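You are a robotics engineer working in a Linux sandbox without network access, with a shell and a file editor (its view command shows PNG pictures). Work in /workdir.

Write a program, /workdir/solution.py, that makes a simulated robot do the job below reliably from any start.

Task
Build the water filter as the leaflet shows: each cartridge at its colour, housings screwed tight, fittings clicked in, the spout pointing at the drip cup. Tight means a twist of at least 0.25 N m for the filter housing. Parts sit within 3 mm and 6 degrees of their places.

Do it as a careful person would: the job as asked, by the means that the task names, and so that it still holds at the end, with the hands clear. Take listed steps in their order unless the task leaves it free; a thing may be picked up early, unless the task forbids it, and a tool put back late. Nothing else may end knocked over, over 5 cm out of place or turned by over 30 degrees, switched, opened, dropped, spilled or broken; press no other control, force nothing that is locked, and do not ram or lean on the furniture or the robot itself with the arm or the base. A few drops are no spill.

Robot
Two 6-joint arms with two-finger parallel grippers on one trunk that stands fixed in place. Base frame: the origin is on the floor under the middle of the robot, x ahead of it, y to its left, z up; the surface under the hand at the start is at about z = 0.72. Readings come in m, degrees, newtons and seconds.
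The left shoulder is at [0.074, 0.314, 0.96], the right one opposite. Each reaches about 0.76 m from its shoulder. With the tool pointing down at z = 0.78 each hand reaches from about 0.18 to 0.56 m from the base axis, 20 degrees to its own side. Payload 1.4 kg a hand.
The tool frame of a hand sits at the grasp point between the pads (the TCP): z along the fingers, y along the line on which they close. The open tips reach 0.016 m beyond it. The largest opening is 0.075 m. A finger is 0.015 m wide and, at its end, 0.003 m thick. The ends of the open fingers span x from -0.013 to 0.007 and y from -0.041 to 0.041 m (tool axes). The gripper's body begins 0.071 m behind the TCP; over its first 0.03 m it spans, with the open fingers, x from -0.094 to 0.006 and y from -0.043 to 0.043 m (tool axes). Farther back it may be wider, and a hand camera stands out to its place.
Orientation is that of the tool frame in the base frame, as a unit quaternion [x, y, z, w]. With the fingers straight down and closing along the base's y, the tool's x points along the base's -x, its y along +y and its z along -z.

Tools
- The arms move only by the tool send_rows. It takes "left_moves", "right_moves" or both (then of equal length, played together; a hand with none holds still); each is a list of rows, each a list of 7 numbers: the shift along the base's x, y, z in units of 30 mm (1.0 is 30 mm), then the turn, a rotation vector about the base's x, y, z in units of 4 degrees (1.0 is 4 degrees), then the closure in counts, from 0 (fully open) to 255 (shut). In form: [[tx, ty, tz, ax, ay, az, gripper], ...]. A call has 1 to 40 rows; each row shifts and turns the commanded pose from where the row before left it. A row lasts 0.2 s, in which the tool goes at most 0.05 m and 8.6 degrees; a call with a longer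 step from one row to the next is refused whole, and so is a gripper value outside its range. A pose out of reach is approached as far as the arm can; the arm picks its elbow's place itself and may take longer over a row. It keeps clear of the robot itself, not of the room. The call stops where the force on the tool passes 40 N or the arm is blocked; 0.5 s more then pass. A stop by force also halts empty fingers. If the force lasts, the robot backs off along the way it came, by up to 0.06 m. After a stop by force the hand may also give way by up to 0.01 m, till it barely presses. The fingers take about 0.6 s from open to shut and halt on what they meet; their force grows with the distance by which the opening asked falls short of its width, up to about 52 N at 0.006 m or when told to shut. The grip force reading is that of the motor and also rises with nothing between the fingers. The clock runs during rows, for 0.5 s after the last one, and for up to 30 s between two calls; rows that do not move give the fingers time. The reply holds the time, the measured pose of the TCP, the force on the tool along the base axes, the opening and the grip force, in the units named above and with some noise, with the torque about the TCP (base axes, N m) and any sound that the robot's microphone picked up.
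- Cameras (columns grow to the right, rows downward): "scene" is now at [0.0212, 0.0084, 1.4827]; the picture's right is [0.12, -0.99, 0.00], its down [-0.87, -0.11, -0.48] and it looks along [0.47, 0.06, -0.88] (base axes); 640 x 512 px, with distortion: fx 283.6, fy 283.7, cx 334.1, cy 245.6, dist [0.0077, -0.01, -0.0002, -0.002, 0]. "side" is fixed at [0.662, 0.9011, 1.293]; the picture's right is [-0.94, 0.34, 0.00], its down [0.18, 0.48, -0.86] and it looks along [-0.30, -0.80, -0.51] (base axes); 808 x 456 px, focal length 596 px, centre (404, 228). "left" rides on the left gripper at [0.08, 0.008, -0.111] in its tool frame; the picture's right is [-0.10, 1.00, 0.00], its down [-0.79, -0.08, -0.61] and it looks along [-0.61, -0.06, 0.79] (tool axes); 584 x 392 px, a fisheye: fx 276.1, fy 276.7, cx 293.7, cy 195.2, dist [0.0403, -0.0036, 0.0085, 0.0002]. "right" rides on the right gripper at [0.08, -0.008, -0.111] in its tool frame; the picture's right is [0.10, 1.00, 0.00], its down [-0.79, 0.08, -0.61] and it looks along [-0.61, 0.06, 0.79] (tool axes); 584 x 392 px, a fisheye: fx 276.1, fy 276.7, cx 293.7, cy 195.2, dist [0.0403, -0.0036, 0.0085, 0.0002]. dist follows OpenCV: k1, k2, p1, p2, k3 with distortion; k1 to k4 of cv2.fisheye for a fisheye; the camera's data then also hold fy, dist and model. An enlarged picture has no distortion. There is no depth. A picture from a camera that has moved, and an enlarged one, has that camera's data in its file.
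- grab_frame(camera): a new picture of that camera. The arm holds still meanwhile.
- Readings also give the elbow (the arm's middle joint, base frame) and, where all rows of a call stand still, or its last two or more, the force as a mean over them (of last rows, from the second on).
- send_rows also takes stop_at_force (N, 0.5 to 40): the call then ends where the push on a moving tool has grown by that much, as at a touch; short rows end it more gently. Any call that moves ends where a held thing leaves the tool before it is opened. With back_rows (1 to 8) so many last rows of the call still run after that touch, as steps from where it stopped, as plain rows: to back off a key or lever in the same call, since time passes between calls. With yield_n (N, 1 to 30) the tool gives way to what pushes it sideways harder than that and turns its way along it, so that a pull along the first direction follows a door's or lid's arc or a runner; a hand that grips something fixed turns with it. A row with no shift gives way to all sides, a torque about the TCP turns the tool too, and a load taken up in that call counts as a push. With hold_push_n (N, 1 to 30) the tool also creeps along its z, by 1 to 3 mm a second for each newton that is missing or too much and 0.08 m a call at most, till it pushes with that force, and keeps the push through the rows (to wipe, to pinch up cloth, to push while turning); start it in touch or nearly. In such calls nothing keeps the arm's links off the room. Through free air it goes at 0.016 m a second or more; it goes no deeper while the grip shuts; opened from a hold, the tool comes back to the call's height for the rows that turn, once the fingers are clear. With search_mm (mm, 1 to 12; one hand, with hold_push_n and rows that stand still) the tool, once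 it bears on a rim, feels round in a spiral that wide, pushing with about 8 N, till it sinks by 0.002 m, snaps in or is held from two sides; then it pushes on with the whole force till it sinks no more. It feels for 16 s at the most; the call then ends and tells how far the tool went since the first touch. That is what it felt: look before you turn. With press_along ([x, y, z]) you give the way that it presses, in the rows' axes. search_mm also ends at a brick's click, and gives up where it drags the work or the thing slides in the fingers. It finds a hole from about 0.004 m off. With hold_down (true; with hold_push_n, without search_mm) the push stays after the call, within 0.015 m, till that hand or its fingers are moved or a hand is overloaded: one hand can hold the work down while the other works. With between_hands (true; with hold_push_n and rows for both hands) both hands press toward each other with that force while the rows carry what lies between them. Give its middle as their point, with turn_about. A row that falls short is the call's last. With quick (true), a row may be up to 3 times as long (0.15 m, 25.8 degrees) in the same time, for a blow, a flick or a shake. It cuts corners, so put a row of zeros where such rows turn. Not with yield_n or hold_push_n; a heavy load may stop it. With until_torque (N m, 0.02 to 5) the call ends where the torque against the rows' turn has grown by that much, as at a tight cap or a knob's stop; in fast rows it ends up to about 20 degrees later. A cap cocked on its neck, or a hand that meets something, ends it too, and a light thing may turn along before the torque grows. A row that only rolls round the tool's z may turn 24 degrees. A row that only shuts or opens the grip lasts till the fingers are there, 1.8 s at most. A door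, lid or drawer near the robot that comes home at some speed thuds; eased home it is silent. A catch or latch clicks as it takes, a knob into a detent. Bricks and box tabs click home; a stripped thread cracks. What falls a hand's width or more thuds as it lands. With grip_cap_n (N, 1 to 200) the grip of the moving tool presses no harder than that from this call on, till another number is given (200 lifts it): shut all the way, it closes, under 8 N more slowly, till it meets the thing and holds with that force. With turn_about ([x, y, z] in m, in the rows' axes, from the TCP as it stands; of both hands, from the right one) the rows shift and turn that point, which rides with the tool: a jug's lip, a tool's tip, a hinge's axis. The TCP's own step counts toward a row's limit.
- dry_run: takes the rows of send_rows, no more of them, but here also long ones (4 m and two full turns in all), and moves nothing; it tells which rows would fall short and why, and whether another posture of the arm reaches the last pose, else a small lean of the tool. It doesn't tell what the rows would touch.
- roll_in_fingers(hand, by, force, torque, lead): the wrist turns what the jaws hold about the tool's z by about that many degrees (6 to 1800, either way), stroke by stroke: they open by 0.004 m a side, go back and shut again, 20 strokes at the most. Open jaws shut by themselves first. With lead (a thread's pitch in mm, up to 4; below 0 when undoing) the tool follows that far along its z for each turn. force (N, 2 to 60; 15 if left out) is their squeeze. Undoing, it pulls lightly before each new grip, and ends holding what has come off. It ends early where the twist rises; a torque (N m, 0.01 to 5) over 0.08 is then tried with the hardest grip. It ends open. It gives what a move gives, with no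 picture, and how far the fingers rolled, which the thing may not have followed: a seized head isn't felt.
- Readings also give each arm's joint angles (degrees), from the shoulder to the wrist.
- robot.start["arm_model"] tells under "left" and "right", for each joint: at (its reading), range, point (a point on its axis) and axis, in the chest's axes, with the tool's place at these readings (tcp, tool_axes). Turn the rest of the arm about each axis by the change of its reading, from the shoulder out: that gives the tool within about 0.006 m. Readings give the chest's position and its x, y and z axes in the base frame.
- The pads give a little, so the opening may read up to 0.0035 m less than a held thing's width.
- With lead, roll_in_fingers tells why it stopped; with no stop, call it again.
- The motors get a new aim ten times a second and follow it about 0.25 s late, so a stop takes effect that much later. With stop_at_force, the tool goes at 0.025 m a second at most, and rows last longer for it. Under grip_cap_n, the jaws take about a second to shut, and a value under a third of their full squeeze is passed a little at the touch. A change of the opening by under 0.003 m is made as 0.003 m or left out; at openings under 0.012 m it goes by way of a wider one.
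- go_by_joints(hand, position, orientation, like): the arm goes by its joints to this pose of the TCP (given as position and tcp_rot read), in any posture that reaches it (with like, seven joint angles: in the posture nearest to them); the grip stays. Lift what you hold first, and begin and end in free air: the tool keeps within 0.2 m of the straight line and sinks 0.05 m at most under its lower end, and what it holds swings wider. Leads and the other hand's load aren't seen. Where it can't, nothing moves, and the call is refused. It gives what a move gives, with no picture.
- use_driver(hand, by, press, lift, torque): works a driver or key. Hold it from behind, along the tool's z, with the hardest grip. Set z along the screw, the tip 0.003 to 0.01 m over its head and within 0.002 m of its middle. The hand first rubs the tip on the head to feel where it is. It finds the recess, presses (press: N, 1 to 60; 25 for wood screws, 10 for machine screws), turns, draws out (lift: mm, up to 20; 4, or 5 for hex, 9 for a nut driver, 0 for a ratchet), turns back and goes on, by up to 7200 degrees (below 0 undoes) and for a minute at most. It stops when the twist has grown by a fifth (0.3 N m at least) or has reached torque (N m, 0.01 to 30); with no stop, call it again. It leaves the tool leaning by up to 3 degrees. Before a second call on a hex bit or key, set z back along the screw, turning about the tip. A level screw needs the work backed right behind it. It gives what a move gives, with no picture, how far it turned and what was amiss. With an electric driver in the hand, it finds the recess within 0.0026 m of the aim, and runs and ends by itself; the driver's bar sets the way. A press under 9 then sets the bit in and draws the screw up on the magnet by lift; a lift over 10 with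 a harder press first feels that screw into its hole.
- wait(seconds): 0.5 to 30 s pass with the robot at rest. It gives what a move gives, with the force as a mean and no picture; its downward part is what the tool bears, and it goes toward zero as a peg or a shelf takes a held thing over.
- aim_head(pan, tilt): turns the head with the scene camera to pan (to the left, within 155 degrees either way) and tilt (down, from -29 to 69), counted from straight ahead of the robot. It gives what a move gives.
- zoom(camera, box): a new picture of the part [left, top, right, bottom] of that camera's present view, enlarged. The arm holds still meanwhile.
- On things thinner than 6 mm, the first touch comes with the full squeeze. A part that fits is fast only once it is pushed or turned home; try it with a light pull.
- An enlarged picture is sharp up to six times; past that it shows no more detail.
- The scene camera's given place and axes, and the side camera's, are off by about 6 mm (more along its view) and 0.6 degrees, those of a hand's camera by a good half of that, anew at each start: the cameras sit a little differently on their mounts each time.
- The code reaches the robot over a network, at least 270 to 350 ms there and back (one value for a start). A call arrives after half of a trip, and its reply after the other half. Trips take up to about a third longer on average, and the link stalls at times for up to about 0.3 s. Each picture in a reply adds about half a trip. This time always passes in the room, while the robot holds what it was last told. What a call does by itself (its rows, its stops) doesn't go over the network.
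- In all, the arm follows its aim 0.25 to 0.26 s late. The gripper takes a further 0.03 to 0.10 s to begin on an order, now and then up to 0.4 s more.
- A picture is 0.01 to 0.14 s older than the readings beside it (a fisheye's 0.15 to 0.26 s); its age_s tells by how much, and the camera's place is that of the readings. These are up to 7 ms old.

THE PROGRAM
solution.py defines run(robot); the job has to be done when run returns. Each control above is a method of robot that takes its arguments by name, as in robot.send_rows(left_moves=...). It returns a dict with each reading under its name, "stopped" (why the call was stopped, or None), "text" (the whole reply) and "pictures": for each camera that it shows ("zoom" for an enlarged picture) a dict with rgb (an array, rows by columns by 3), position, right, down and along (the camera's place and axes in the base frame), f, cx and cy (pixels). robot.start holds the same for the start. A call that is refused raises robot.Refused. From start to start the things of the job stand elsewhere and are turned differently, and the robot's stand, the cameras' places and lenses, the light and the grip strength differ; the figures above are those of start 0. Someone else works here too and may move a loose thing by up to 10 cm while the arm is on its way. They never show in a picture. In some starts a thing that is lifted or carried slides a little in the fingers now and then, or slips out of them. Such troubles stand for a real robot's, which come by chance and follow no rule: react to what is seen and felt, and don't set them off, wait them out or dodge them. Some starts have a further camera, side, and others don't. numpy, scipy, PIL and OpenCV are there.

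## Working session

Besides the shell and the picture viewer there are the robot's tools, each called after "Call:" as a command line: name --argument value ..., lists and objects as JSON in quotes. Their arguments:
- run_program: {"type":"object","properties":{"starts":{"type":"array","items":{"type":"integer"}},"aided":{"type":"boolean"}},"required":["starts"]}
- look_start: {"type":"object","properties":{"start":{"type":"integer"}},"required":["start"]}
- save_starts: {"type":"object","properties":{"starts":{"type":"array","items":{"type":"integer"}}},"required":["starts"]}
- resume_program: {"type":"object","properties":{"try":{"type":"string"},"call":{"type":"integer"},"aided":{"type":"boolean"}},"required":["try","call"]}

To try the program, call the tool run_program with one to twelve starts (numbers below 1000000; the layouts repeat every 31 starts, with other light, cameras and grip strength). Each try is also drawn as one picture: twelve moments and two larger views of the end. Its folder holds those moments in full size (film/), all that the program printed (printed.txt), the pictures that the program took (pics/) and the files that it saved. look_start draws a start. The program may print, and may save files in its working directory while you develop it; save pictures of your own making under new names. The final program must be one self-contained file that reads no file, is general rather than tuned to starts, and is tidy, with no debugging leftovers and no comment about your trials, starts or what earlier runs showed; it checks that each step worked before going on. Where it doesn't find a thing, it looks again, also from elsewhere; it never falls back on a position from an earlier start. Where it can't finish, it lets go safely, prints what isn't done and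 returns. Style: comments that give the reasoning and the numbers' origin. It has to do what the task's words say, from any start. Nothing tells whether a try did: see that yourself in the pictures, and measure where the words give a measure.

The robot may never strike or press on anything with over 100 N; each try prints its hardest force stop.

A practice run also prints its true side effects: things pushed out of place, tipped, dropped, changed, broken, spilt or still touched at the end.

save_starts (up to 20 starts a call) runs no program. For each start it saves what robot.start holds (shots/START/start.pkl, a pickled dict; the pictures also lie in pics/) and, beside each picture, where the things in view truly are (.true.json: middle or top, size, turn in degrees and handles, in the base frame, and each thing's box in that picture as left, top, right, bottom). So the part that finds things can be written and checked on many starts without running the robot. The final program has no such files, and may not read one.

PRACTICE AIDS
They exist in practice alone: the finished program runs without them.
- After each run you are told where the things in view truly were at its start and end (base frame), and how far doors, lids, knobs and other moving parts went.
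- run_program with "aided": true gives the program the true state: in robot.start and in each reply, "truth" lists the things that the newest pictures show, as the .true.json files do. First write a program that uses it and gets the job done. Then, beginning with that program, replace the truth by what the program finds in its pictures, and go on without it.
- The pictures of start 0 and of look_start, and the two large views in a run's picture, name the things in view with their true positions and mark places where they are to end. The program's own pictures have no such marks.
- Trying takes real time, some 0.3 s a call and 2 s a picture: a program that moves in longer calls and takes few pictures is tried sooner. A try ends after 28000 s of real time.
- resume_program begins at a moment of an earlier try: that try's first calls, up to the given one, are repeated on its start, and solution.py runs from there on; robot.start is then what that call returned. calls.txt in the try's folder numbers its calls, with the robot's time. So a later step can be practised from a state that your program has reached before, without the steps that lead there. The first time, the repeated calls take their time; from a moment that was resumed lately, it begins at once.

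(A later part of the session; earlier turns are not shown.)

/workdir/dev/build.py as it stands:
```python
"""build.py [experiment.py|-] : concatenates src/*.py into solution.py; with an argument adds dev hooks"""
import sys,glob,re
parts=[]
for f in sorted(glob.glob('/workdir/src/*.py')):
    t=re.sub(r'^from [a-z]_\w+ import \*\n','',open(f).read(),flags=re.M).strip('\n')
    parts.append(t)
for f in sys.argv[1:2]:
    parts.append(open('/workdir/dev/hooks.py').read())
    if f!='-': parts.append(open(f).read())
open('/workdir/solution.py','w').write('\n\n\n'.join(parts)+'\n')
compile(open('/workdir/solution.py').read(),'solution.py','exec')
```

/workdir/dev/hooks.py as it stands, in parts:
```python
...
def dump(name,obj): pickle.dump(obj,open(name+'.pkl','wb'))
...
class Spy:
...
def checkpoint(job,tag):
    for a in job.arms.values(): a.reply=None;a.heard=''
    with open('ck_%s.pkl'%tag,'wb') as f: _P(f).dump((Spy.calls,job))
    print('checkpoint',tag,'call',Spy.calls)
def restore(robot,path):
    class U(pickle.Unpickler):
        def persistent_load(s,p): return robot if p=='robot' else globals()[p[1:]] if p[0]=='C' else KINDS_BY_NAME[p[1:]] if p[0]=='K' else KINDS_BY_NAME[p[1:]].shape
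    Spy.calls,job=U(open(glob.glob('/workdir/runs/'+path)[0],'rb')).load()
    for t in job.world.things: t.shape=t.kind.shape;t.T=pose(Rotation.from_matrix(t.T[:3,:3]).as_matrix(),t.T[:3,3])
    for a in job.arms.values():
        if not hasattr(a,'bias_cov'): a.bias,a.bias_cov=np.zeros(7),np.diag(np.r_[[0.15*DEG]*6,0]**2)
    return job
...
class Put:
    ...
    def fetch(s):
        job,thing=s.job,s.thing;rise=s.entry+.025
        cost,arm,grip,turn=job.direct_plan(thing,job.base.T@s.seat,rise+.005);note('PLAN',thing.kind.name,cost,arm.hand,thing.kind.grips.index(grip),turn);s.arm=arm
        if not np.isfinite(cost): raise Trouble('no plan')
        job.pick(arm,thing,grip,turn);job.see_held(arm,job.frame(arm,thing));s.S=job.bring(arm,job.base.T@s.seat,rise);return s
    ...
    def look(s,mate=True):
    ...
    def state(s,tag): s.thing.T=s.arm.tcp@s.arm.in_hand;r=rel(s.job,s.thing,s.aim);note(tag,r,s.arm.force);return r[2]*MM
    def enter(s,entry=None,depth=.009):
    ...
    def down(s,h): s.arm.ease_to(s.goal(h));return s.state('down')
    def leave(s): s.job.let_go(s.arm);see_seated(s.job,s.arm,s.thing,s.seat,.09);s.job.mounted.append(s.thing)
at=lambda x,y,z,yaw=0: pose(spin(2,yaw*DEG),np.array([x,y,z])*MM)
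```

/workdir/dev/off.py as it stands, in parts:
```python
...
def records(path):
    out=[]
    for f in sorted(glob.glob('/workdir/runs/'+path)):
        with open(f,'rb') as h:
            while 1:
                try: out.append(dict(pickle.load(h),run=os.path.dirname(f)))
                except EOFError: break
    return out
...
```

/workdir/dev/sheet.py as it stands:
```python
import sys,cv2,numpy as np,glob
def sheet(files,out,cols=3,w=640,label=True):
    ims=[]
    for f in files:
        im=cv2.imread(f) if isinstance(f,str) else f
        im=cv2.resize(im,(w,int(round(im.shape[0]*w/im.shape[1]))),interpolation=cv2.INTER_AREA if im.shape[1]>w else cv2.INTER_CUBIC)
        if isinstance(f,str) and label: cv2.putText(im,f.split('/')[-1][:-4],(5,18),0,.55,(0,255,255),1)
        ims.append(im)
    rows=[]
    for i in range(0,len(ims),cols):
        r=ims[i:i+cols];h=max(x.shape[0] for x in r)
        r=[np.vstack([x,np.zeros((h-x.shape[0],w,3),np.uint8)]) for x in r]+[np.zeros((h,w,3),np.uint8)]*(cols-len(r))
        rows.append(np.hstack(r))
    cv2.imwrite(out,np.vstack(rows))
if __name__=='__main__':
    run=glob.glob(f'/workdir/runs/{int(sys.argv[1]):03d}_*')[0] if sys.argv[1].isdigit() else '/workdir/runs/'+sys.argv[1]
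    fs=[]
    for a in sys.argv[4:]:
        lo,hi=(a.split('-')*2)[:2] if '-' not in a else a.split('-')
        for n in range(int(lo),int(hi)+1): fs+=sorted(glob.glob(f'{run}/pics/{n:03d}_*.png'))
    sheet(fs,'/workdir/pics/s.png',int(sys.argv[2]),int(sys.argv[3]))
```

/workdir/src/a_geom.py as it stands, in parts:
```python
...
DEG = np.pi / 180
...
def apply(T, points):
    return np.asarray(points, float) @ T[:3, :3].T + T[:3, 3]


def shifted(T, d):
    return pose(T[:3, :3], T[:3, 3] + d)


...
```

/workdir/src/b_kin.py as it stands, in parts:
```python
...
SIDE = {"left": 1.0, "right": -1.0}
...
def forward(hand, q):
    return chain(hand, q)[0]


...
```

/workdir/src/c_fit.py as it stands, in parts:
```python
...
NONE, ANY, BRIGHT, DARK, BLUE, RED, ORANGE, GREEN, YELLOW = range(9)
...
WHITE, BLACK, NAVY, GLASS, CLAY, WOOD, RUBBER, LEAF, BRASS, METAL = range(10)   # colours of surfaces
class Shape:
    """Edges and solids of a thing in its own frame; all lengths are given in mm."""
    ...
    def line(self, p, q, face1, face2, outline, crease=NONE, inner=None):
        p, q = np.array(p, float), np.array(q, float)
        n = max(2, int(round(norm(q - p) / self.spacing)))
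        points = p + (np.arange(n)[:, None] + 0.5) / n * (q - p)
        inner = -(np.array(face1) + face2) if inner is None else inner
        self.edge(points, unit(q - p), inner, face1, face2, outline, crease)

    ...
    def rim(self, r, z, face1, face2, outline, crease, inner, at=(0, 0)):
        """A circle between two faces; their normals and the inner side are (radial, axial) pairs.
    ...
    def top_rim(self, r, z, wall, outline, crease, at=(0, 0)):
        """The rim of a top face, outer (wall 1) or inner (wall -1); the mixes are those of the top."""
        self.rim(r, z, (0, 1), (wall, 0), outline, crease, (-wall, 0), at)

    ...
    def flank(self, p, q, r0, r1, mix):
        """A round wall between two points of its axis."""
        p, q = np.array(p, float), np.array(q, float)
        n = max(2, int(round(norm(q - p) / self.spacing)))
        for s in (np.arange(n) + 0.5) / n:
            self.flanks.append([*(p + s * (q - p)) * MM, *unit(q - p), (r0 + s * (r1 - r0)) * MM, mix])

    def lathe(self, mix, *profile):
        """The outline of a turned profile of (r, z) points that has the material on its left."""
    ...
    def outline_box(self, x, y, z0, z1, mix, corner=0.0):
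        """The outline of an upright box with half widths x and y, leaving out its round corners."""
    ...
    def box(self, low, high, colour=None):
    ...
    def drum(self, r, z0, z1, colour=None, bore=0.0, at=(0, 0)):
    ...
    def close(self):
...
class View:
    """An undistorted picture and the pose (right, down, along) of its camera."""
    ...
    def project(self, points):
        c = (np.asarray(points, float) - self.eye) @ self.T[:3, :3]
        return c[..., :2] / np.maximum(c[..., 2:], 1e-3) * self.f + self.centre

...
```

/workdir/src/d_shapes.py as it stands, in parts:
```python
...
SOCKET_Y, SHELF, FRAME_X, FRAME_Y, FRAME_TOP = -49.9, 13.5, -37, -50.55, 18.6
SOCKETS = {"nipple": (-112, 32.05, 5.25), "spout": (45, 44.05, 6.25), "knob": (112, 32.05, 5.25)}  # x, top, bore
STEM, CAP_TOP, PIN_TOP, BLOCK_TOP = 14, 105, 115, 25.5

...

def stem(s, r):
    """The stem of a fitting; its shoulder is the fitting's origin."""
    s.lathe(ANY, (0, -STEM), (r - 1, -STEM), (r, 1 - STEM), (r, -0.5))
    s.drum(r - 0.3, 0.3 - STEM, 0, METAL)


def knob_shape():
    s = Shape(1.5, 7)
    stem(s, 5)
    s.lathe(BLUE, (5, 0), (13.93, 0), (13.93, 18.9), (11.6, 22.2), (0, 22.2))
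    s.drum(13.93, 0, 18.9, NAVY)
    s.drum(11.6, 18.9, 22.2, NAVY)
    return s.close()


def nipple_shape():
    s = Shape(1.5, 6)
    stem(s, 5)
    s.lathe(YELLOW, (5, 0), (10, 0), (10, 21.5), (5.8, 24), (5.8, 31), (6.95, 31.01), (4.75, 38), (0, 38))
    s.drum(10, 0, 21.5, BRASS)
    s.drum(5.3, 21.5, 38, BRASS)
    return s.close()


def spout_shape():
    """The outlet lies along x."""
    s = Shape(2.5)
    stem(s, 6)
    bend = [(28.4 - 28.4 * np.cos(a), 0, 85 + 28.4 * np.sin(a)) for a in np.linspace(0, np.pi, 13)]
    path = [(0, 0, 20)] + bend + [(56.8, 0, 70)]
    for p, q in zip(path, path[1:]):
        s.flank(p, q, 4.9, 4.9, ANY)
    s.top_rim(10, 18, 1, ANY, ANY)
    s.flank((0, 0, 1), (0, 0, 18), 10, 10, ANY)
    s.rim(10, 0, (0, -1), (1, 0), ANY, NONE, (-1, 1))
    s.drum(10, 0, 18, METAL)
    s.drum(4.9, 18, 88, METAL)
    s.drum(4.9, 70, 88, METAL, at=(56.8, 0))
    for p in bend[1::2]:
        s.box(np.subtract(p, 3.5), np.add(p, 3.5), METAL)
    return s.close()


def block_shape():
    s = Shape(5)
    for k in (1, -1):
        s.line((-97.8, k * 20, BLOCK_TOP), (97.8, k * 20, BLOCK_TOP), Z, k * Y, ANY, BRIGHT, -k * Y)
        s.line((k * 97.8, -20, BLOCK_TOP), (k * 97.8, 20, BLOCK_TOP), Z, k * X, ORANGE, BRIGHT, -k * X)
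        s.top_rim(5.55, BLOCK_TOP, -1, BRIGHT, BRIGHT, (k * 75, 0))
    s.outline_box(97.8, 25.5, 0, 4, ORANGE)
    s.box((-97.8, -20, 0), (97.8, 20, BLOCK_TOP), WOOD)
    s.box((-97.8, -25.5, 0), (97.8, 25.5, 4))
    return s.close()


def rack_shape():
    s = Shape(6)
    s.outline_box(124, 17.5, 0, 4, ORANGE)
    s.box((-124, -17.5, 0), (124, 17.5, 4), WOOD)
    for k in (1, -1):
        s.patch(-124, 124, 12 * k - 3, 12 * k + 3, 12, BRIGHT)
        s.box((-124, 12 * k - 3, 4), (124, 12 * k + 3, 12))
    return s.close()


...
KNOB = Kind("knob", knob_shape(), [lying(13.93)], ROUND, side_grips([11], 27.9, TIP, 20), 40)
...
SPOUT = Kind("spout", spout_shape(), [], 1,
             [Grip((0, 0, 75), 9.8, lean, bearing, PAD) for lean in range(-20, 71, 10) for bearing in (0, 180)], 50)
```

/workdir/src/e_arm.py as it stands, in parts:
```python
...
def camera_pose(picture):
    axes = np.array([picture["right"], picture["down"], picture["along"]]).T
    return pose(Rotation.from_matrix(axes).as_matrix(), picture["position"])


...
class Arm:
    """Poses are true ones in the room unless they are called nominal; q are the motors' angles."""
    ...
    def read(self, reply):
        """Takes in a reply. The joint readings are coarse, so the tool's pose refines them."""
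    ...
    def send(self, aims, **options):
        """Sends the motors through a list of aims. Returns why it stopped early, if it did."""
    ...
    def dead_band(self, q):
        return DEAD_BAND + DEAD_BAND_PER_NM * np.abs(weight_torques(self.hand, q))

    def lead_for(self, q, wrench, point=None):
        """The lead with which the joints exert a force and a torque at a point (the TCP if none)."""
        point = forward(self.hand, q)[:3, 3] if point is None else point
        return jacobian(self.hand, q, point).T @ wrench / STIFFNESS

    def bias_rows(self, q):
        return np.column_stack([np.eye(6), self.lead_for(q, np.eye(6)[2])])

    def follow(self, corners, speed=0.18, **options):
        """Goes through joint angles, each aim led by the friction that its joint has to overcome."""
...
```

View /workdir/pics/s.png

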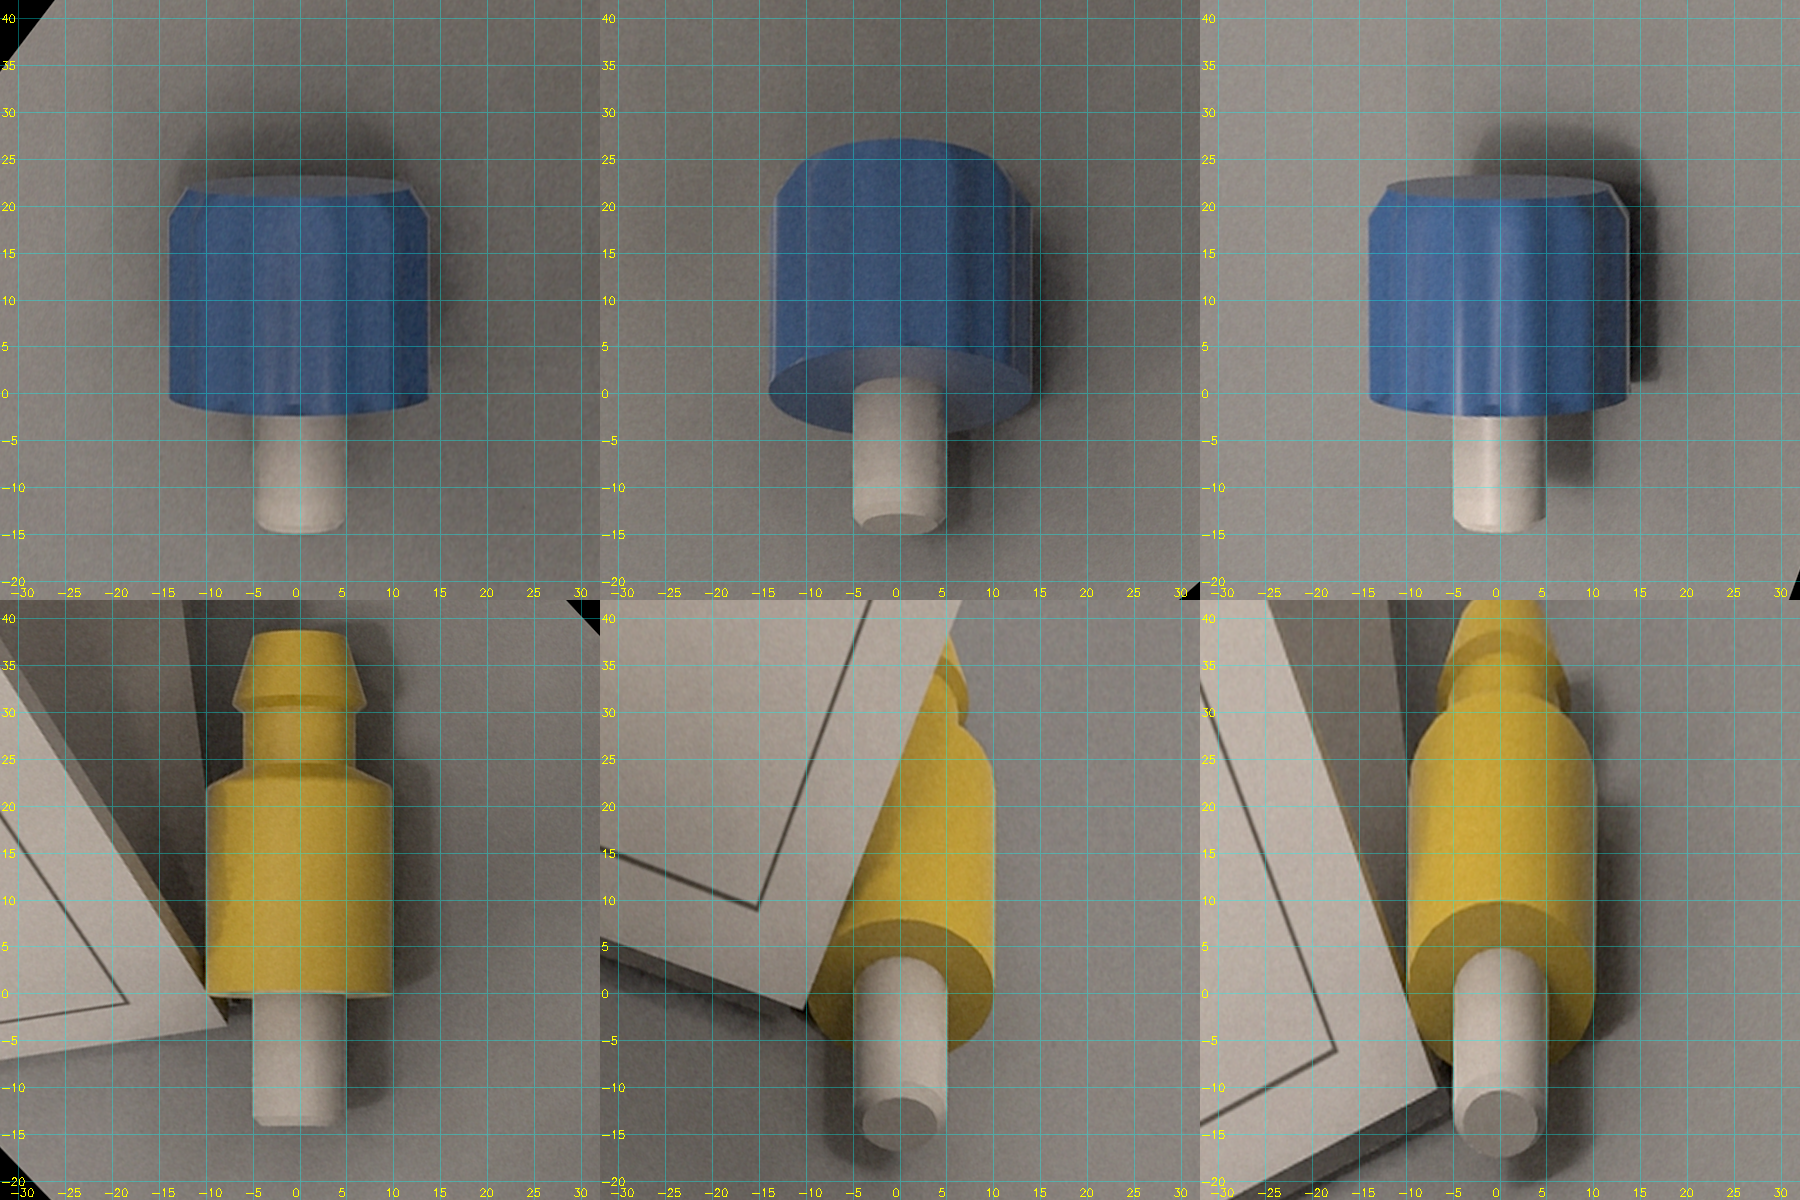

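```bash
cd /workdir; python3 - <<'E'
import re
p='src/d_shapes.py';t=open(p).read()
t=t.replace("STEM, CAP_TOP, PIN_TOP, BLOCK_TOP = 14, 105, 115, 25.5","STEM, SPOUT_STEM, CAP_TOP, PIN_TOP, BLOCK_TOP = 14, 18.2, 105, 115, 23.1")
t=t.replace('''def stem(s, r):
    """The stem of a fitting; its shoulder is the fitting's origin."""
    s.lathe(ANY, (0, -STEM), (r - 1, -STEM), (r, 1 - STEM), (r, -0.5))
    s.drum(r - 0.3, 0.3 - STEM, 0, METAL)''','''def stem(s, r, length):
    """The stem of a fitting; its shoulder is the fitting's origin."""
    s.lathe(ANY, (0, -length), (r - 1, -length), (r, 1 - length), (r, -0.5))
    s.drum(r - 0.3, 0.3 - length, 0, METAL)''').replace("stem(s, 5)","stem(s, 5, STEM)")
a=t.index("def spout_shape");b=t.index("def rack_shape")
t=t[:a]+'''def spout_shape():
    """The outlet lies along x."""
    s = Shape(2)
    stem(s, 6.15, SPOUT_STEM)
    bend = [(28.4 - 28.4 * np.cos(a), 0, 85 + 28.4 * np.sin(a)) for a in np.linspace(0, np.pi, 13)]
    path = [(0, 0, 28)] + bend + [(56.8, 0, 70)]
    for p, q in zip(path, path[1:]):
        s.flank(p, q, 4.7, 4.7, ANY)
    s.rim(9.7, 22.6, (0.7, 0.7), (1, 0), ANY, ANY, (-1, 0))
    s.flank((0, 0, 1), (0, 0, 21), 9.7, 9.7, ANY)
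    s.rim(9.7, 0, (0, -1), (1, 0), ANY, NONE, (-1, 1))
    s.drum(9.7, 0, 22.6, METAL)
    s.drum(4.7, 22.6, 88, METAL)
    s.drum(4.7, 70, 88, METAL, at=(56.8, 0))
    for p in bend[1::2]:
        s.box(np.subtract(p, 3.5), np.add(p, 3.5), METAL)
    return s.close()


def block_shape():
    s = Shape(4)
    for k in (1, -1):
        s.line((-98.4, k * 20, BLOCK_TOP), (98.4, k * 20, BLOCK_TOP), Z, k * Y, ANY, BRIGHT, -k * Y)
        s.line((k * 98.4, -20, BLOCK_TOP), (k * 98.4, 20, BLOCK_TOP), Z, k * X, ORANGE, BRIGHT, -k * X)
        s.top_rim(5.55, BLOCK_TOP, -1, BRIGHT, BRIGHT, (k * 75.3, 0))
    s.outline_box(100.2, 30, 0, 2.8, ORANGE)
    s.box((-98.4, -20, 0), (98.4, 20, BLOCK_TOP), WOOD)
    s.box((-100.2, -30, 0), (100.2, 30, 2.8))
    return s.close()


'''+t[b:]
t=t.replace("(10, 21.5), (5.8, 24), (5.8, 31), (6.95, 31.01), (4.75, 38), (0, 38))","(10, 22), (5.9, 25), (5.9, 30), (7, 31), (4.9, 38.3), (0, 38.3))").replace("s.drum(10, 0, 21.5, BRASS)\n    s.drum(5.3, 21.5, 38, BRASS)","s.drum(10, 0, 22, BRASS)\n    s.drum(5.3, 22, 38, BRASS)")
open(p,'w').write(t)
E
cat > dev/x11.py <<'E'
def push(p,forces=(6,12,18,24,30)):
    job,arm=p.job,p.arm;q0=arm.q;tip=apply(forward(arm.hand,q0),arm.in_hand[:3,3]);band=arm.dead_band(q0)*[1,-1,1,-1,-1,1]
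    for F in forces:
        q0=arm.q;a=q0+arm.bias_rows(q0)@arm.bias+arm.lead_for(q0,np.r_[0,0,-F,0,0,0],tip)
        st=arm.send([a+band*A for A in (1.5,-1.5,1.3,-1.1,.9,-.5,0,0,0)]);p.state('push %d %s %s'%(F,st,arm.reply.get('heard')))
        if arm.reply.get('heard') or st: break
    q0=arm.q;arm.send([q0+arm.bias_rows(q0)@arm.bias]*2);p.state('relaxed')
def run(robot):
    robot=Spy(robot);job=restore(robot,'027_start0/ck_grid.pkl');of=lambda k:[t for t in job.world.things if t.kind is k]
    sp=of(SPOUT)[0];sp.T=shifted(sp.T,[0,.0015,-.0024])
    x,top,_=SOCKETS['spout'];p=Put(job,sp,at(x,SOCKET_Y,top,180),SPOUT_STEM).fetch();p.enter();p.down(0);p.look()
    job.S=p.S;checkpoint(job,'spout0')
    push(p);p.look();p.leave()
    checkpoint(job,'spout')
    try:
        x,top,_=SOCKETS['knob'];p=Put(job,of(KNOB)[0],at(x,SOCKET_Y,top),STEM).fetch();p.enter();p.down(0);p.look();push(p);p.look();p.leave()
    except Trouble as e: print(e)
E
python3 dev/build.py dev/x11.py
```

```text
(no output)
```

Call:
resume_program --try "027_start0" --call 514

```text
start 0: the program crashed; ended at 992 s after 23 calls; force stops 0; side effects: filter spout is still touched; picture: runs/028_start0/film.png
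truly, at the start (base frame, m): water filter base middle [0.483, 0.079, 0.75], turned -94.0 degrees; seal ring middle [0.312, 0.158, 0.734], turned -81.0 degrees; sediment cartridge middle [0.304, 0.233, 0.777], turned 176.0 degrees; spacer disc middle [0.322, -0.364, 0.725], turned -51.0 degrees; seal ring middle [0.326, 0.071, 0.734], turned -81.0 degrees; carbon cartridge middle [0.484, 0.269, 0.777], turned -87.0 degrees; spacer disc middle [0.408, -0.328, 0.725], turned 30.0 degrees; seal ring middle [0.339, -0.015, 0.734], turned -81.0 degrees; ceramic cartridge middle [0.578, 0.317, 0.777], turned 89.0 degrees; spacer disc middle [0.502, -0.12, 0.725], turned 43.0 degrees; drip cup middle [0.264, -0.138, 0.73], turned -113.0 degrees; drip grid middle [0.282, 0.417, 0.733], turned 81.0 degrees; filter housing middle [0.355, 0.361, 0.785], turned -84.0 degrees; filter housing middle [0.463, 0.343, 0.785], turned -71.0 degrees; filter housing middle [0.663, 0.407, 0.748], turned -4.0 degrees; inlet nipple middle [0.606, -0.161, 0.73], turned 82.0 degrees
truly, at the end (base frame, m): water filter base middle [0.48, 0.078, 0.75], turned -96.0 degrees; seal ring middle [0.519, 0.162, 0.758], turned 167.0 degrees; sediment cartridge middle [0.519, 0.163, 0.813], turned 145.0 degrees; spacer disc middle [0.5, -0.013, 0.866], turned 100.0 degrees; seal ring middle [0.51, 0.074, 0.758], turned -29.0 degrees; carbon cartridge middle [0.51, 0.075, 0.813], turned -116.0 degrees; spacer disc middle [0.51, 0.074, 0.866], turned 45.0 degrees; seal ring middle [0.501, -0.013, 0.758], turned -162.0 degrees; ceramic cartridge middle [0.501, -0.013, 0.813], turned 25.0 degrees; spacer disc middle [0.519, 0.163, 0.866], turned 98.0 degrees; drip cup middle [0.434, 0.119, 0.744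], turned -96.0 degrees; drip grid middle [0.435, 0.119, 0.751], turned 84.0 degrees; filter housing middle [0.355, 0.361, 0.785], turned -84.0 degrees; filter housing middle [0.51, 0.075, 0.825], turned -143.0 degrees; filter housing middle [0.663, 0.407, 0.748], turned -4.0 degrees; inlet nipple middle [0.606, -0.161, 0.73], turned 82.0 degrees
checkpoint spout0 call 533
Traceback (most recent call last):
  File "solution.py", line 1553, in run
    push(p);p.look();p.leave()
    ~~~~^^^
  File "solution.py", line 1547, in push
    q0=arm.q;arm.send([q0+arm.bias_rows(q0)@arm.bias]*2);p.state('relaxed')
             ~~~~~~~~^^^^^^^^^^^^^^^^^^^^^^^^^^^^^^^^^^^
  File "solution.py", line 1457, in _s
    a0,q0=self.aim,self.q;r=_send(self,aims,**k);pickle.dump(dict(call=Spy.calls,hand=self.hand,aim0=a0,q0=q0,aims=np.array(aims),aim=self.aim,q=self.q,force=self.force,torque=self.torque,opening=self.opening,squeeze=self.squeeze,held=self.held and self.held.kind.name,who=sys._getframe(1).f_code.co_name,stop=r),open('moves.pkl','ab'));return r
                            ~~~~~^^^^^^^^^^^^^^^
  File "solution.py", line 964, in send
    reply = self.robot.send_rows(**{self.hand + "_moves": rows}, **options)
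  File "solution.py", line 1439, in g
    r=f(**k);Spy.calls+=1;Spy.t=r.get('time_s',Spy.t)
Refused: row 1 steps farther than a row can; nothing moved
```

```bash
cd /workdir; cat runs/028_start0/notes.txt; python3 - <<'E'
import sys;sys.path[:0]=['/workdir/dev']
from off import *
for r in records('028_start0/moves.pkl')[-6:]: print(r['call'],r['q']/DEG,(r['aim']-r['q'])/DEG,r['force'],r['torque'])
E
```

```text
#514 0s PLAN spout 1.05 right 14 0
#518 945s pick sup 0.80 n 186 sh 0.83 [-0.6  -0.14 -0.76 -0.95  0.59  2.22]
#519 948s land [ 0.49 -1.61 -1.21] [ 0.09 -0.08  0.    0.05 -0.01 -0.08] 0.0
#522 958s grip 8.3 51.9 [-1.89 -0.13 -0.6   0.16  0.23 -0.12]
#524 961s held sup 0.82 n 117 sh 0.57 [-1.62  0.14  1.38  0.76  1.08  0.51]
#526 965s held sup 0.92 n 107 sh 0.53 [-0.38 -0.51  0.27 -0.21 -0.54 -1.11]
#526 965s base sup 0.91 n 249 sh 0.49 [ 0.44  0.26  1.24  0.23 -0.13 -0.05]
#526 965s seen [-2.39  2.19 40.53  1.04  0.05] [-1.9 -3.1 -1.2]
#527 969s land [-4.18 -1.75 -2.68] [ 0.   -0.05 -0.04 -0.17  0.06 -0.03] 0.37
#528 971s land [-1.39 -1.14 -3.26] [-0.   -0.15 -0.05 -0.18  0.08 -0.06] 0.44
#529 974s land [0.18 0.55 1.02] [ 0.01 -0.08 -0.19  0.01  0.06 -0.16] 0.38
#530 974s held sup 0.85 n 108 sh 0.53 [ 0.03  0.78 -0.56 -0.79 -0.08 -0.48]
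#530 974s base sup 0.93 n 246 sh 0.48 [ 0.34 -0.14 -0.6  -0.02 -0.07 -0.01]
#530 974s seen [ 1.42  0.16 29.3   0.43  0.18] [-1.8 -1.7 -0.8]
#531 980s entered [ 0.37 -0.39 10.18 -0.12  0.08] [0.7 0.  0.2]
#532 983s down [ 1.65  0.29  1.19 -0.23  0.05] [-0.3  0.4 -1.2]
#533 983s held sup 0.90 n 81 sh 0.41 [-0.57 -2.54  0.95 -2.7   0.63  0.25]
#533 983s base sup 0.91 n 258 sh 0.57 [-0.29 -0.01  0.1  -0.03 -0.04  0.04]
#533 983s seen [-0.88  0.33  2.06  2.49 -0.36] [-0.3  0.4 -1.2]
#534 986s push 6 None None [-2.57  0.43 -0.06  2.98 -0.42] [-1.5 -0.9  4.8]
#535 989s push 12 None None [-3.    0.63 -1.88  3.03 -0.72] [-1.4 -2.4 12.1]
#536 992s REPLY None {"right joints allow a turn about the tool's z of": [160.0, -70.0], 'heard': 'snap'}
#536 992s push 18 None snap [-3.07  2.8  -4.7   2.77 -1.4 ] [-3.6 -2.3 17. ]
529 [ 34.49  31.75  10.23   9.21  35.79 -41.39] [ 0.03 -0.05 -0.55  0.28  0.14 -0.35] [-1.8 -1.7 -0.8] [ 0.   -0.06  0.04]
531 [ 34.02  33.96  11.82   5.62  36.89 -42.2 ] [ 0.04 -0.15 -0.2  -0.18  0.09 -0.07] [0.7 0.  0.2] [ 0.    0.   -0.01]
532 [ 34.18  35.06  12.47   3.68  36.88 -41.98] [-0.1  -0.14 -0.23  0.03  0.09 -0.28] [-0.3  0.4 -1.2] [ 0.01 -0.03  0.  ]
534 [ 34.32  35.21  12.53   3.81  36.31 -41.88] [-0.14  1.71  1.08  1.83 -1.25 -0.03] [-1.5 -0.9  4.8] [-0.05  0.06  0.02]
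535 [ 34.36  35.35  12.85   3.11  36.   -41.1 ] [-0.02  3.8   2.24  4.74 -3.5  -0.46] [-1.4 -2.4 12.1] [-0.09  0.21 -0.03]
536 [ 34.32  35.48  13.6    1.9   36.11 -39.97] [ 0.05  5.87  3.21  7.37 -5.87 -0.58] [-3.6 -2.3 17. ] [-0.17  0.14  0.  ]
```

```bash
cd /workdir; cat dev/x2.py | head -45; ls shots | tr '\n' ' '; ls runs/012_start1/pics | wc -l; python3 - <<'E'
import pickle
L=pickle.load(open('/workdir/runs/012_start1/log.pkl','rb'))
print({k:(len(v) if hasattr(v,'__len__') else v) for k,v in L.items()})
for v in L['views']: print({k:(x if not hasattr(x,'shape') and not isinstance(x,dict) else '') for k,x in v.items()},v['pic']['rgb'].shape,round(v['pic']['f']))
E
```

```text
def ball(c,r): return np.array(c)+r*np.vstack([np.eye(3),-np.eye(3)])
def candidates(arm,B,n,rng,far=.45,zs=(.95,1.03),box=((.2,.48),(-.08,.3))):
    h=arm.hand;s=SIDE[h];cand=[]
    for _ in range(40):
        N=2000
        p=np.stack([rng.uniform(*box[0],N),rng.uniform(*box[1],N)*s,rng.uniform(*zs,N)],1);d=p-waist(h)
        T=poses(attitude(np.arctan2(d[:,1],d[:,0])+rng.uniform(-70,70,N)*DEG,rng.uniform(-15,50,N)*DEG,rng.uniform(-70,70,N)*DEG),p);q=arm.joints_for(T)
        C=T@arm.mount;c=np.einsum('nji,nj->ni',C[:,:3,:3],B-C[:,:3,3]);_,pl,_=chain(h,np.nan_to_num(q))
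        ok=np.all(q>LOW+6*DEG,1)&np.all(q<HIGH-6*DEG,1)&(c[:,2]>0)&(abs(c[:,0]/c[:,2])<.6)&(c[:,1]/c[:,2]>-.9)&(c[:,1]/c[:,2]<-.25)&(C[:,2,3]>.94)&(np.linalg.norm(c,axis=1)<far)&(pl[:,4,1]>-.34)&(C[:,1,3]>-.38)
        cand+=list(q[ok])
        if len(cand)>n: break
    return cand[:n]
def run(robot):
    truth=robot.start['truth']
    t=[t for t in truth if 'base' in t['name']][0]
    base=pose(spin(2,t['yaw']*DEG),np.array(t['centre'])*[1,1,0]+[0,0,.72]);B=base[:3,3]+[0,0,.03]
    A={h:Arm(robot,h) for h in SIDE};log=dict(views=[],fingers=[],close=[],calib=[],sight={},truth=truth,start=robot.start['pictures'])
    park={h:pose(attitude(-10*s*DEG,20*DEG),[0.25,0.27*s,1.02]) for h,s in SIDE.items()}
    for h in SIDE: A[h].follow([A[h].joints_for(park[h])])
    corners=apply(base,[[x,y,.03] for x in (-.16,.16) for y in (-.1,.1)])
    first=abs(t['centre'][0]-.483)+abs(t['centre'][1]-.079)<.002
    for h,s in SIDE.items():
        arm=A[h];S=[];rng=np.random.default_rng(1);cand=candidates(arm,B,150,rng)
        Js=[arm.error_jacobian(q,np.zeros(6),B)/np.r_[[.6*MM]*3,[.15*DEG]*3][:,None]*ERROR_SIZE for q in cand];H=np.eye(30);chosen=[]
        for _ in range(10):
            k=int(np.argmax([np.linalg.slogdet(H+J.T@J)[1] for J in Js]));H+=Js[k].T@Js[k];chosen.append(cand[k])
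        while chosen:
            q=chosen.pop(int(np.argmin([norm(c-arm.q) for c in chosen])))
            r=arm.follow([q],.25)
            v=arm.shoot(corners);f=fit(v,BASE,base,arm.doubt(base[:3,3])*2)
            if r or f.support<.6: print(h,r,f.support)
            if f.support>.6: S.append((v.q,v.side,inv(v.T)@f.T,f.cov));calibrate(arm,S,base,False);log['calib'].append(dict(pack(v),hand=h,base=f.T))
        log['sight'][h]=S
        for k,(x,y,z,lean,bear) in enumerate(((.34,.10,1.0,15,-20),(.24,.10,.98,-10,-20),(.24,.33,.98,-10,0),(.42,.33,1.0,20,0),(.44,.22,1.02,32,10))):
            T=pose(attitude(bear*s*DEG,lean*DEG),[x,y*s-(s<0)*(y>.3)*-.05,z]);q=arm.joints_for(T)
            if not np.all(q>LOW): print('skip',k);continue
            r=arm.follow([q],.25)
            if r: print(r)
            for a,b in ((-1.15,.05),(-.05,1.15)):
                v=arm.shoot(apply(arm.tcp@arm.mount,[[a,-.95,1],[b,.25,1]]));log['views'].append(dict(pack(v),hand=h,tcp=arm.tcp,k=k))
            if k in (1,2,3):
                if k==2: arm.grip(.03)
                v=arm.shoot(apply(arm.tcp,[[0,-.065,-.03],[0,.065,-.03],[0,0,.025]]));log['fingers'].append(dict(pack(v),hand=h,tcp=v.T@inv(arm.mount),opening=arm.opening))
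                if k==2: arm.grip(OPEN)
        if first:
0 1 10 11 12 13 14 15 16 17 18 19 2 20 21 22 23 24 25 26 27 28 29 3 30 4 5 6 7 8 9 100
{'views': 20, 'fingers': 6, 'close': 0, 'calib': 20, 'sight': 2, 'truth': 16, 'start': 4, 'left': 30, 'right': 30, 'base': 4}
{'pic': '', 'T': '', 'hand': 'left', 'tcp': '', 'k': 0} (584, 584, 3) 478
{'pic': '', 'T': '', 'hand': 'left', 'tcp': '', 'k': 0} (584, 584, 3) 478
{'pic': '', 'T': '', 'hand': 'left', 'tcp': '', 'k': 1} (584, 584, 3) 478
{'pic': '', 'T': '', 'hand': 'left', 'tcp': '', 'k': 1} (584, 584, 3) 478
{'pic': '', 'T': '', 'hand': 'left', 'tcp': '', 'k': 2} (584, 584, 3) 478
{'pic': '', 'T': '', 'hand': 'left', 'tcp': '', 'k': 2} (584, 584, 3) 478
{'pic': '', 'T': '', 'hand': 'left', 'tcp': '', 'k': 3} (584, 584, 3) 478
{'pic': '', 'T': '', 'hand': 'left', 'tcp': '', 'k': 3} (584, 584, 3) 478
{'pic': '', 'T': '', 'hand': 'left', 'tcp': '', 'k': 4} (584, 584, 3) 478
{'pic': '', 'T': '', 'hand': 'left', 'tcp': '', 'k': 4} (584, 584, 3) 478
{'pic': '', 'T': '', 'hand': 'right', 'tcp': '', 'k': 0} (584, 584, 3) 478
{'pic': '', 'T': '', 'hand': 'right', 'tcp': '', 'k': 0} (584, 584, 3) 478
{'pic': '', 'T': '', 'hand': 'right', 'tcp': '', 'k': 1} (584, 584, 3) 478
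{'pic': '', 'T': '', 'hand': 'right', 'tcp': '', 'k': 1} (584, 584, 3) 478
{'pic': '', 'T': '', 'hand': 'right', 'tcp': '', 'k': 2} (584, 584, 3) 478
{'pic': '', 'T': '', 'hand': 'right', 'tcp': '', 'k': 2} (584, 584, 3) 478
{'pic': '', 'T': '', 'hand': 'right', 'tcp': '', 'k': 3} (584, 584, 3) 478
{'pic': '', 'T': '', 'hand': 'right', 'tcp': '', 'k': 3} (584, 584, 3) 478
{'pic': '', 'T': '', 'hand': 'right', 'tcp': '', 'k': 4} (584, 584, 3) 478
{'pic': '', 'T': '', 'hand': 'right', 'tcp': '', 'k': 4} (584, 584, 3) 478
```

```bash
cd /workdir; cat > dev/x12.py <<'E'
PARK=np.array([0,-40,15,35,0,0])*DEG
def run(robot):
    A={h:Arm(robot,h) for h in SIDE}
    for h,a in A.items():
        r=a.follow([PARK],.25)
        if r: print(r)
    r=robot.aim_head(pan=0,tilt=58);pic=robot.grab_frame(camera='scene')['pictures']['scene'];T=camera_pose(pic);out=[pic]
    v=View(pic,T)
    for ys in ((.26,.66),(-.12,.28),(-.54,-.10)):
      for xs in ((.16,.44),(.42,.78)):
        u=v.project([[x,y,z] for x in xs for y in ys for z in (.72,.85)])
        out.append(robot.zoom(camera='scene',box=[*u.min(0).tolist(),*u.max(0).tolist()])['pictures']['zoom'])
    dump('scene',out)
E
python3 dev/build.py dev/x12.py
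```

```text
(no output)
```

Call:
run_program --starts '[4]'

```text
start 4: the program crashed; ended at 8 s after 3 calls; force stops 0; side effects: none; picture: runs/029_start4/film.png
truly, at the start (base frame, m): water filter base middle [0.41, 0.01, 0.75], turned -90.0 degrees; seal ring middle [0.244, 0.123, 0.734], turned -98.0 degrees; sediment cartridge middle [0.24, 0.203, 0.777], turned 28.0 degrees; spacer disc middle [0.357, -0.406, 0.725], turned -82.0 degrees; seal ring middle [0.232, 0.036, 0.734], turned -98.0 degrees; carbon cartridge middle [0.329, 0.195, 0.777], turned 0.0 degrees; spacer disc middle [0.389, -0.177, 0.725], turned -83.0 degrees; seal ring middle [0.219, -0.051, 0.734], turned -98.0 degrees; ceramic cartridge middle [0.477, 0.219, 0.777], turned 54.0 degrees; spacer disc middle [0.534, -0.349, 0.725], turned 39.0 degrees; drip cup middle [0.248, -0.178, 0.73], turned -88.0 degrees; drip grid middle [0.424, 0.375, 0.733], turned 84.0 degrees; filter housing middle [0.312, 0.31, 0.785], turned -78.0 degrees; filter housing middle [0.395, 0.292, 0.785], turned -94.0 degrees; filter housing middle [0.608, 0.324, 0.748], turned 27.0 degrees; inlet nipple middle [0.412, -0.231, 0.73], turned 111.0 degrees
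truly, at the end (base frame, m): water filter base middle [0.41, 0.01, 0.75], turned -90.0 degrees; seal ring middle [0.244, 0.123, 0.734], turned -98.0 degrees; sediment cartridge middle [0.24, 0.203, 0.777], turned 28.0 degrees; spacer disc middle [0.357, -0.406, 0.725], turned -82.0 degrees; seal ring middle [0.232, 0.036, 0.734], turned -98.0 degrees; carbon cartridge middle [0.329, 0.195, 0.777], turned 0.0 degrees; spacer disc middle [0.389, -0.177, 0.725], turned -83.0 degrees; seal ring middle [0.219, -0.051, 0.734], turned -98.0 degrees; ceramic cartridge middle [0.477, 0.219, 0.777], turned 54.0 degrees; spacer disc middle [0.534, -0.349, 0.725], turned 39.0 degrees; drip cup middle [0.248, -0.178, 0.73], turned -88.0 degrees; drip grid middle [0.424, 0.375, 0.733], turned 84.0 degrees; filter housing middle [0.312, 0.31, 0.785], turned -78.0 degrees; filter housing middle [0.395, 0.292, 0.785], turned -94.0 degrees; filter housing middle [0.608, 0.324, 0.748], turned 27.0 degrees; inlet nipple middle [0.412, -0.231, 0.73], turned 111.0 degrees
Traceback (most recent call last):
  File "solution.py", line 1547, in run
    r=robot.aim_head(pan=0,tilt=58);pic=robot.grab_frame(camera='scene')['pictures']['scene'];T=camera_pose(pic);out=[pic]
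Refused: no such method
```

```bash
cd /workdir; cat runs/029_start4/calls.txt | cut -c1-200; ls runs/029_start4 runs/029_start4/pics; grep -n "aim_head\|grab_frame\|camera=" dev/x*.py | cut -c1-160 | head; grep -h "aim_head\|grab_frame" runs/00*/calls.txt | head -5 | cut -c1-200
```

```text
1 3.5 s send_rows
2 7.4 s send_rows
runs/029_start4:
calls.txt
film
film.png
moves.pkl
pics
printed.txt
solution.py

runs/029_start4/pics:
000_left.json
000_left.png
000_right.json
000_right.png
000_scene.json
000_scene.png
000_side.json
000_side.png
dev/x12.py:7:    r=robot.aim_head(pan=0,tilt=58);pic=robot.grab_frame(camera='scene')['pictures']['scene'];T=camera_pose(pic);out=[pic]
dev/x12.py:12:        out.append(robot.zoom(camera='scene',box=[*u.min(0).tolist(),*u.max(0).tolist()])['pictures']['zoom'])
2 4.1 s grab_frame
26 22.1 s grab_frame
```

```bash
cd /workdir; sed -i "s/r=robot.aim_head(pan=0,tilt=58);//" dev/x12.py; python3 dev/build.py dev/x12.py; python3 - <<'E'
import pickle,numpy as np
for s in range(31):
    d=pickle.load(open(f'/workdir/shots/{s}/start.pkl','rb'));p=d['pictures']['scene']
    if s%3==0: print(s,d['head pan, tilt'],np.round(p['position'],3),round(p['f']),p['rgb'].shape,list(d['pictures']))
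E
```

```text
0 [7.2, 61.5] [0.021 0.008 1.483] 284 (512, 640, 3) ['scene', 'right', 'left', 'side']Traceback (most recent call last):
  File "<stdin>", line 4, in <module>
KeyError: 'head pan, tilt'
```

Call:
run_program --starts '[4]'

```text
start 4: the program crashed; ended at 9 s after 4 calls; force stops 0; side effects: none; picture: runs/030_start4/film.png
truly, at the start (base frame, m): water filter base middle [0.41, 0.01, 0.75], turned -90.0 degrees; seal ring middle [0.244, 0.123, 0.734], turned -98.0 degrees; sediment cartridge middle [0.24, 0.203, 0.777], turned 28.0 degrees; spacer disc middle [0.357, -0.406, 0.725], turned -82.0 degrees; seal ring middle [0.232, 0.036, 0.734], turned -98.0 degrees; carbon cartridge middle [0.329, 0.195, 0.777], turned 0.0 degrees; spacer disc middle [0.389, -0.177, 0.725], turned -83.0 degrees; seal ring middle [0.219, -0.051, 0.734], turned -98.0 degrees; ceramic cartridge middle [0.477, 0.219, 0.777], turned 54.0 degrees; spacer disc middle [0.534, -0.349, 0.725], turned 39.0 degrees; drip cup middle [0.248, -0.178, 0.73], turned -88.0 degrees; drip grid middle [0.424, 0.375, 0.733], turned 84.0 degrees; filter housing middle [0.312, 0.31, 0.785], turned -78.0 degrees; filter housing middle [0.395, 0.292, 0.785], turned -94.0 degrees; filter housing middle [0.608, 0.324, 0.748], turned 27.0 degrees; inlet nipple middle [0.412, -0.231, 0.73], turned 111.0 degrees
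truly, at the end (base frame, m): water filter base middle [0.41, 0.01, 0.75], turned -90.0 degrees; seal ring middle [0.244, 0.123, 0.734], turned -98.0 degrees; sediment cartridge middle [0.24, 0.203, 0.777], turned 28.0 degrees; spacer disc middle [0.357, -0.406, 0.725], turned -82.0 degrees; seal ring middle [0.232, 0.036, 0.734], turned -98.0 degrees; carbon cartridge middle [0.329, 0.195, 0.777], turned 0.0 degrees; spacer disc middle [0.389, -0.177, 0.725], turned -83.0 degrees; seal ring middle [0.219, -0.051, 0.734], turned -98.0 degrees; ceramic cartridge middle [0.477, 0.219, 0.777], turned 54.0 degrees; spacer disc middle [0.534, -0.349, 0.725], turned 39.0 degrees; drip cup middle [0.248, -0.178, 0.73], turned -88.0 degrees; drip grid middle [0.424, 0.375, 0.733], turned 84.0 degrees; filter housing middle [0.312, 0.31, 0.785], turned -78.0 degrees; filter housing middle [0.395, 0.292, 0.785], turned -94.0 degrees; filter housing middle [0.608, 0.324, 0.748], turned 27.0 degrees; inlet nipple middle [0.412, -0.231, 0.73], turned 111.0 degrees
Traceback (most recent call last):
  File "solution.py", line 1552, in run
    out.append(robot.zoom(camera='scene',box=[*u.min(0).tolist(),*u.max(0).tolist()])['pictures']['zoom'])
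               ~~~~~~~~~~^^^^^^^^^^^^^^^^^^^^^^^^^^^^^^^^^^^^^^^^^^^^^^^^^^^^^^^^^^^^
Refused: -61.86619715401156 is not a number from 0 to 640
```

```bash
cd /workdir; python3 - <<'E'
import pickle,numpy as np,cv2
ims=[]
for s in range(31):
    d=pickle.load(open(f'/workdir/shots/{s}/start.pkl','rb'));p=d['pictures']['scene']
    if s<16: print(s,d.get('head pan, tilt'),np.round(p['position'],2),np.round(p['along'],2),round(p['f']),p['rgb'].shape[:2],p.get('model'),'side' in d['pictures'])
    if s<12: ims.append(cv2.resize(p['rgb'][...,::-1],(450,330)))
cv2.imwrite('pics/s.png',np.vstack([np.hstack(ims[i:i+4]) for i in range(0,len(ims),4)]))
E
```

```text
0 [7.2, 61.5] [0.02 0.01 1.48] [ 0.47  0.06 -0.88] 284 (512, 640) radial True
1 None [0.36 0.85 1.94] [-0.05 -0.51 -0.86] 712 (512, 640) radial True
2 None [0.51 0.78 1.43] [-0.24 -0.68 -0.69] 576 (512, 640) radial True
3 None [0.57 0.78 1.95] [-0.22 -0.43 -0.87] 712 (512, 640) radial True
4 None [-0.13  0.55  1.57] [ 0.48 -0.44 -0.76] 647 (512, 640) radial True
5 None [0.66 0.62 1.57] [-0.32 -0.44 -0.84] 579 (512, 640) radial True
6 [12.3, 62.1] [0.02 0.01 1.48] [ 0.46  0.1  -0.88] 337 (512, 640) radial True
7 [2.5, 64.6] [0.02 0.   1.48] [ 0.43  0.02 -0.9 ] 283 (512, 640) radial True
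8 None [0.52 0.77 1.51] [-0.26 -0.56 -0.78] 568 (512, 640) radial True
9 [-5.9, 62.0] [ 0.02 -0.01  1.48] [ 0.47 -0.05 -0.88] 266 (512, 640) radial True
10 None [0.12 0.83 1.37] [ 0.26 -0.77 -0.58] 564 (512, 640) radial True
11 None [0.14 0.75 1.51] [ 0.31 -0.58 -0.76] 701 (512, 640) radial True
12 [6.0, 62.1] [0.02 0.01 1.48] [ 0.47  0.05 -0.88] 311 (512, 640) radial True
13 [-4.5, 63.7] [ 0.02 -0.01  1.48] [ 0.44 -0.03 -0.9 ] 284 (512, 640) radial True
14 None [0.61 0.82 1.42] [-0.34 -0.66 -0.67] 651 (512, 640) radial True
15 None [0.16 0.75 1.53] [ 0.31 -0.55 -0.77] 699 (512, 640) radial True
```

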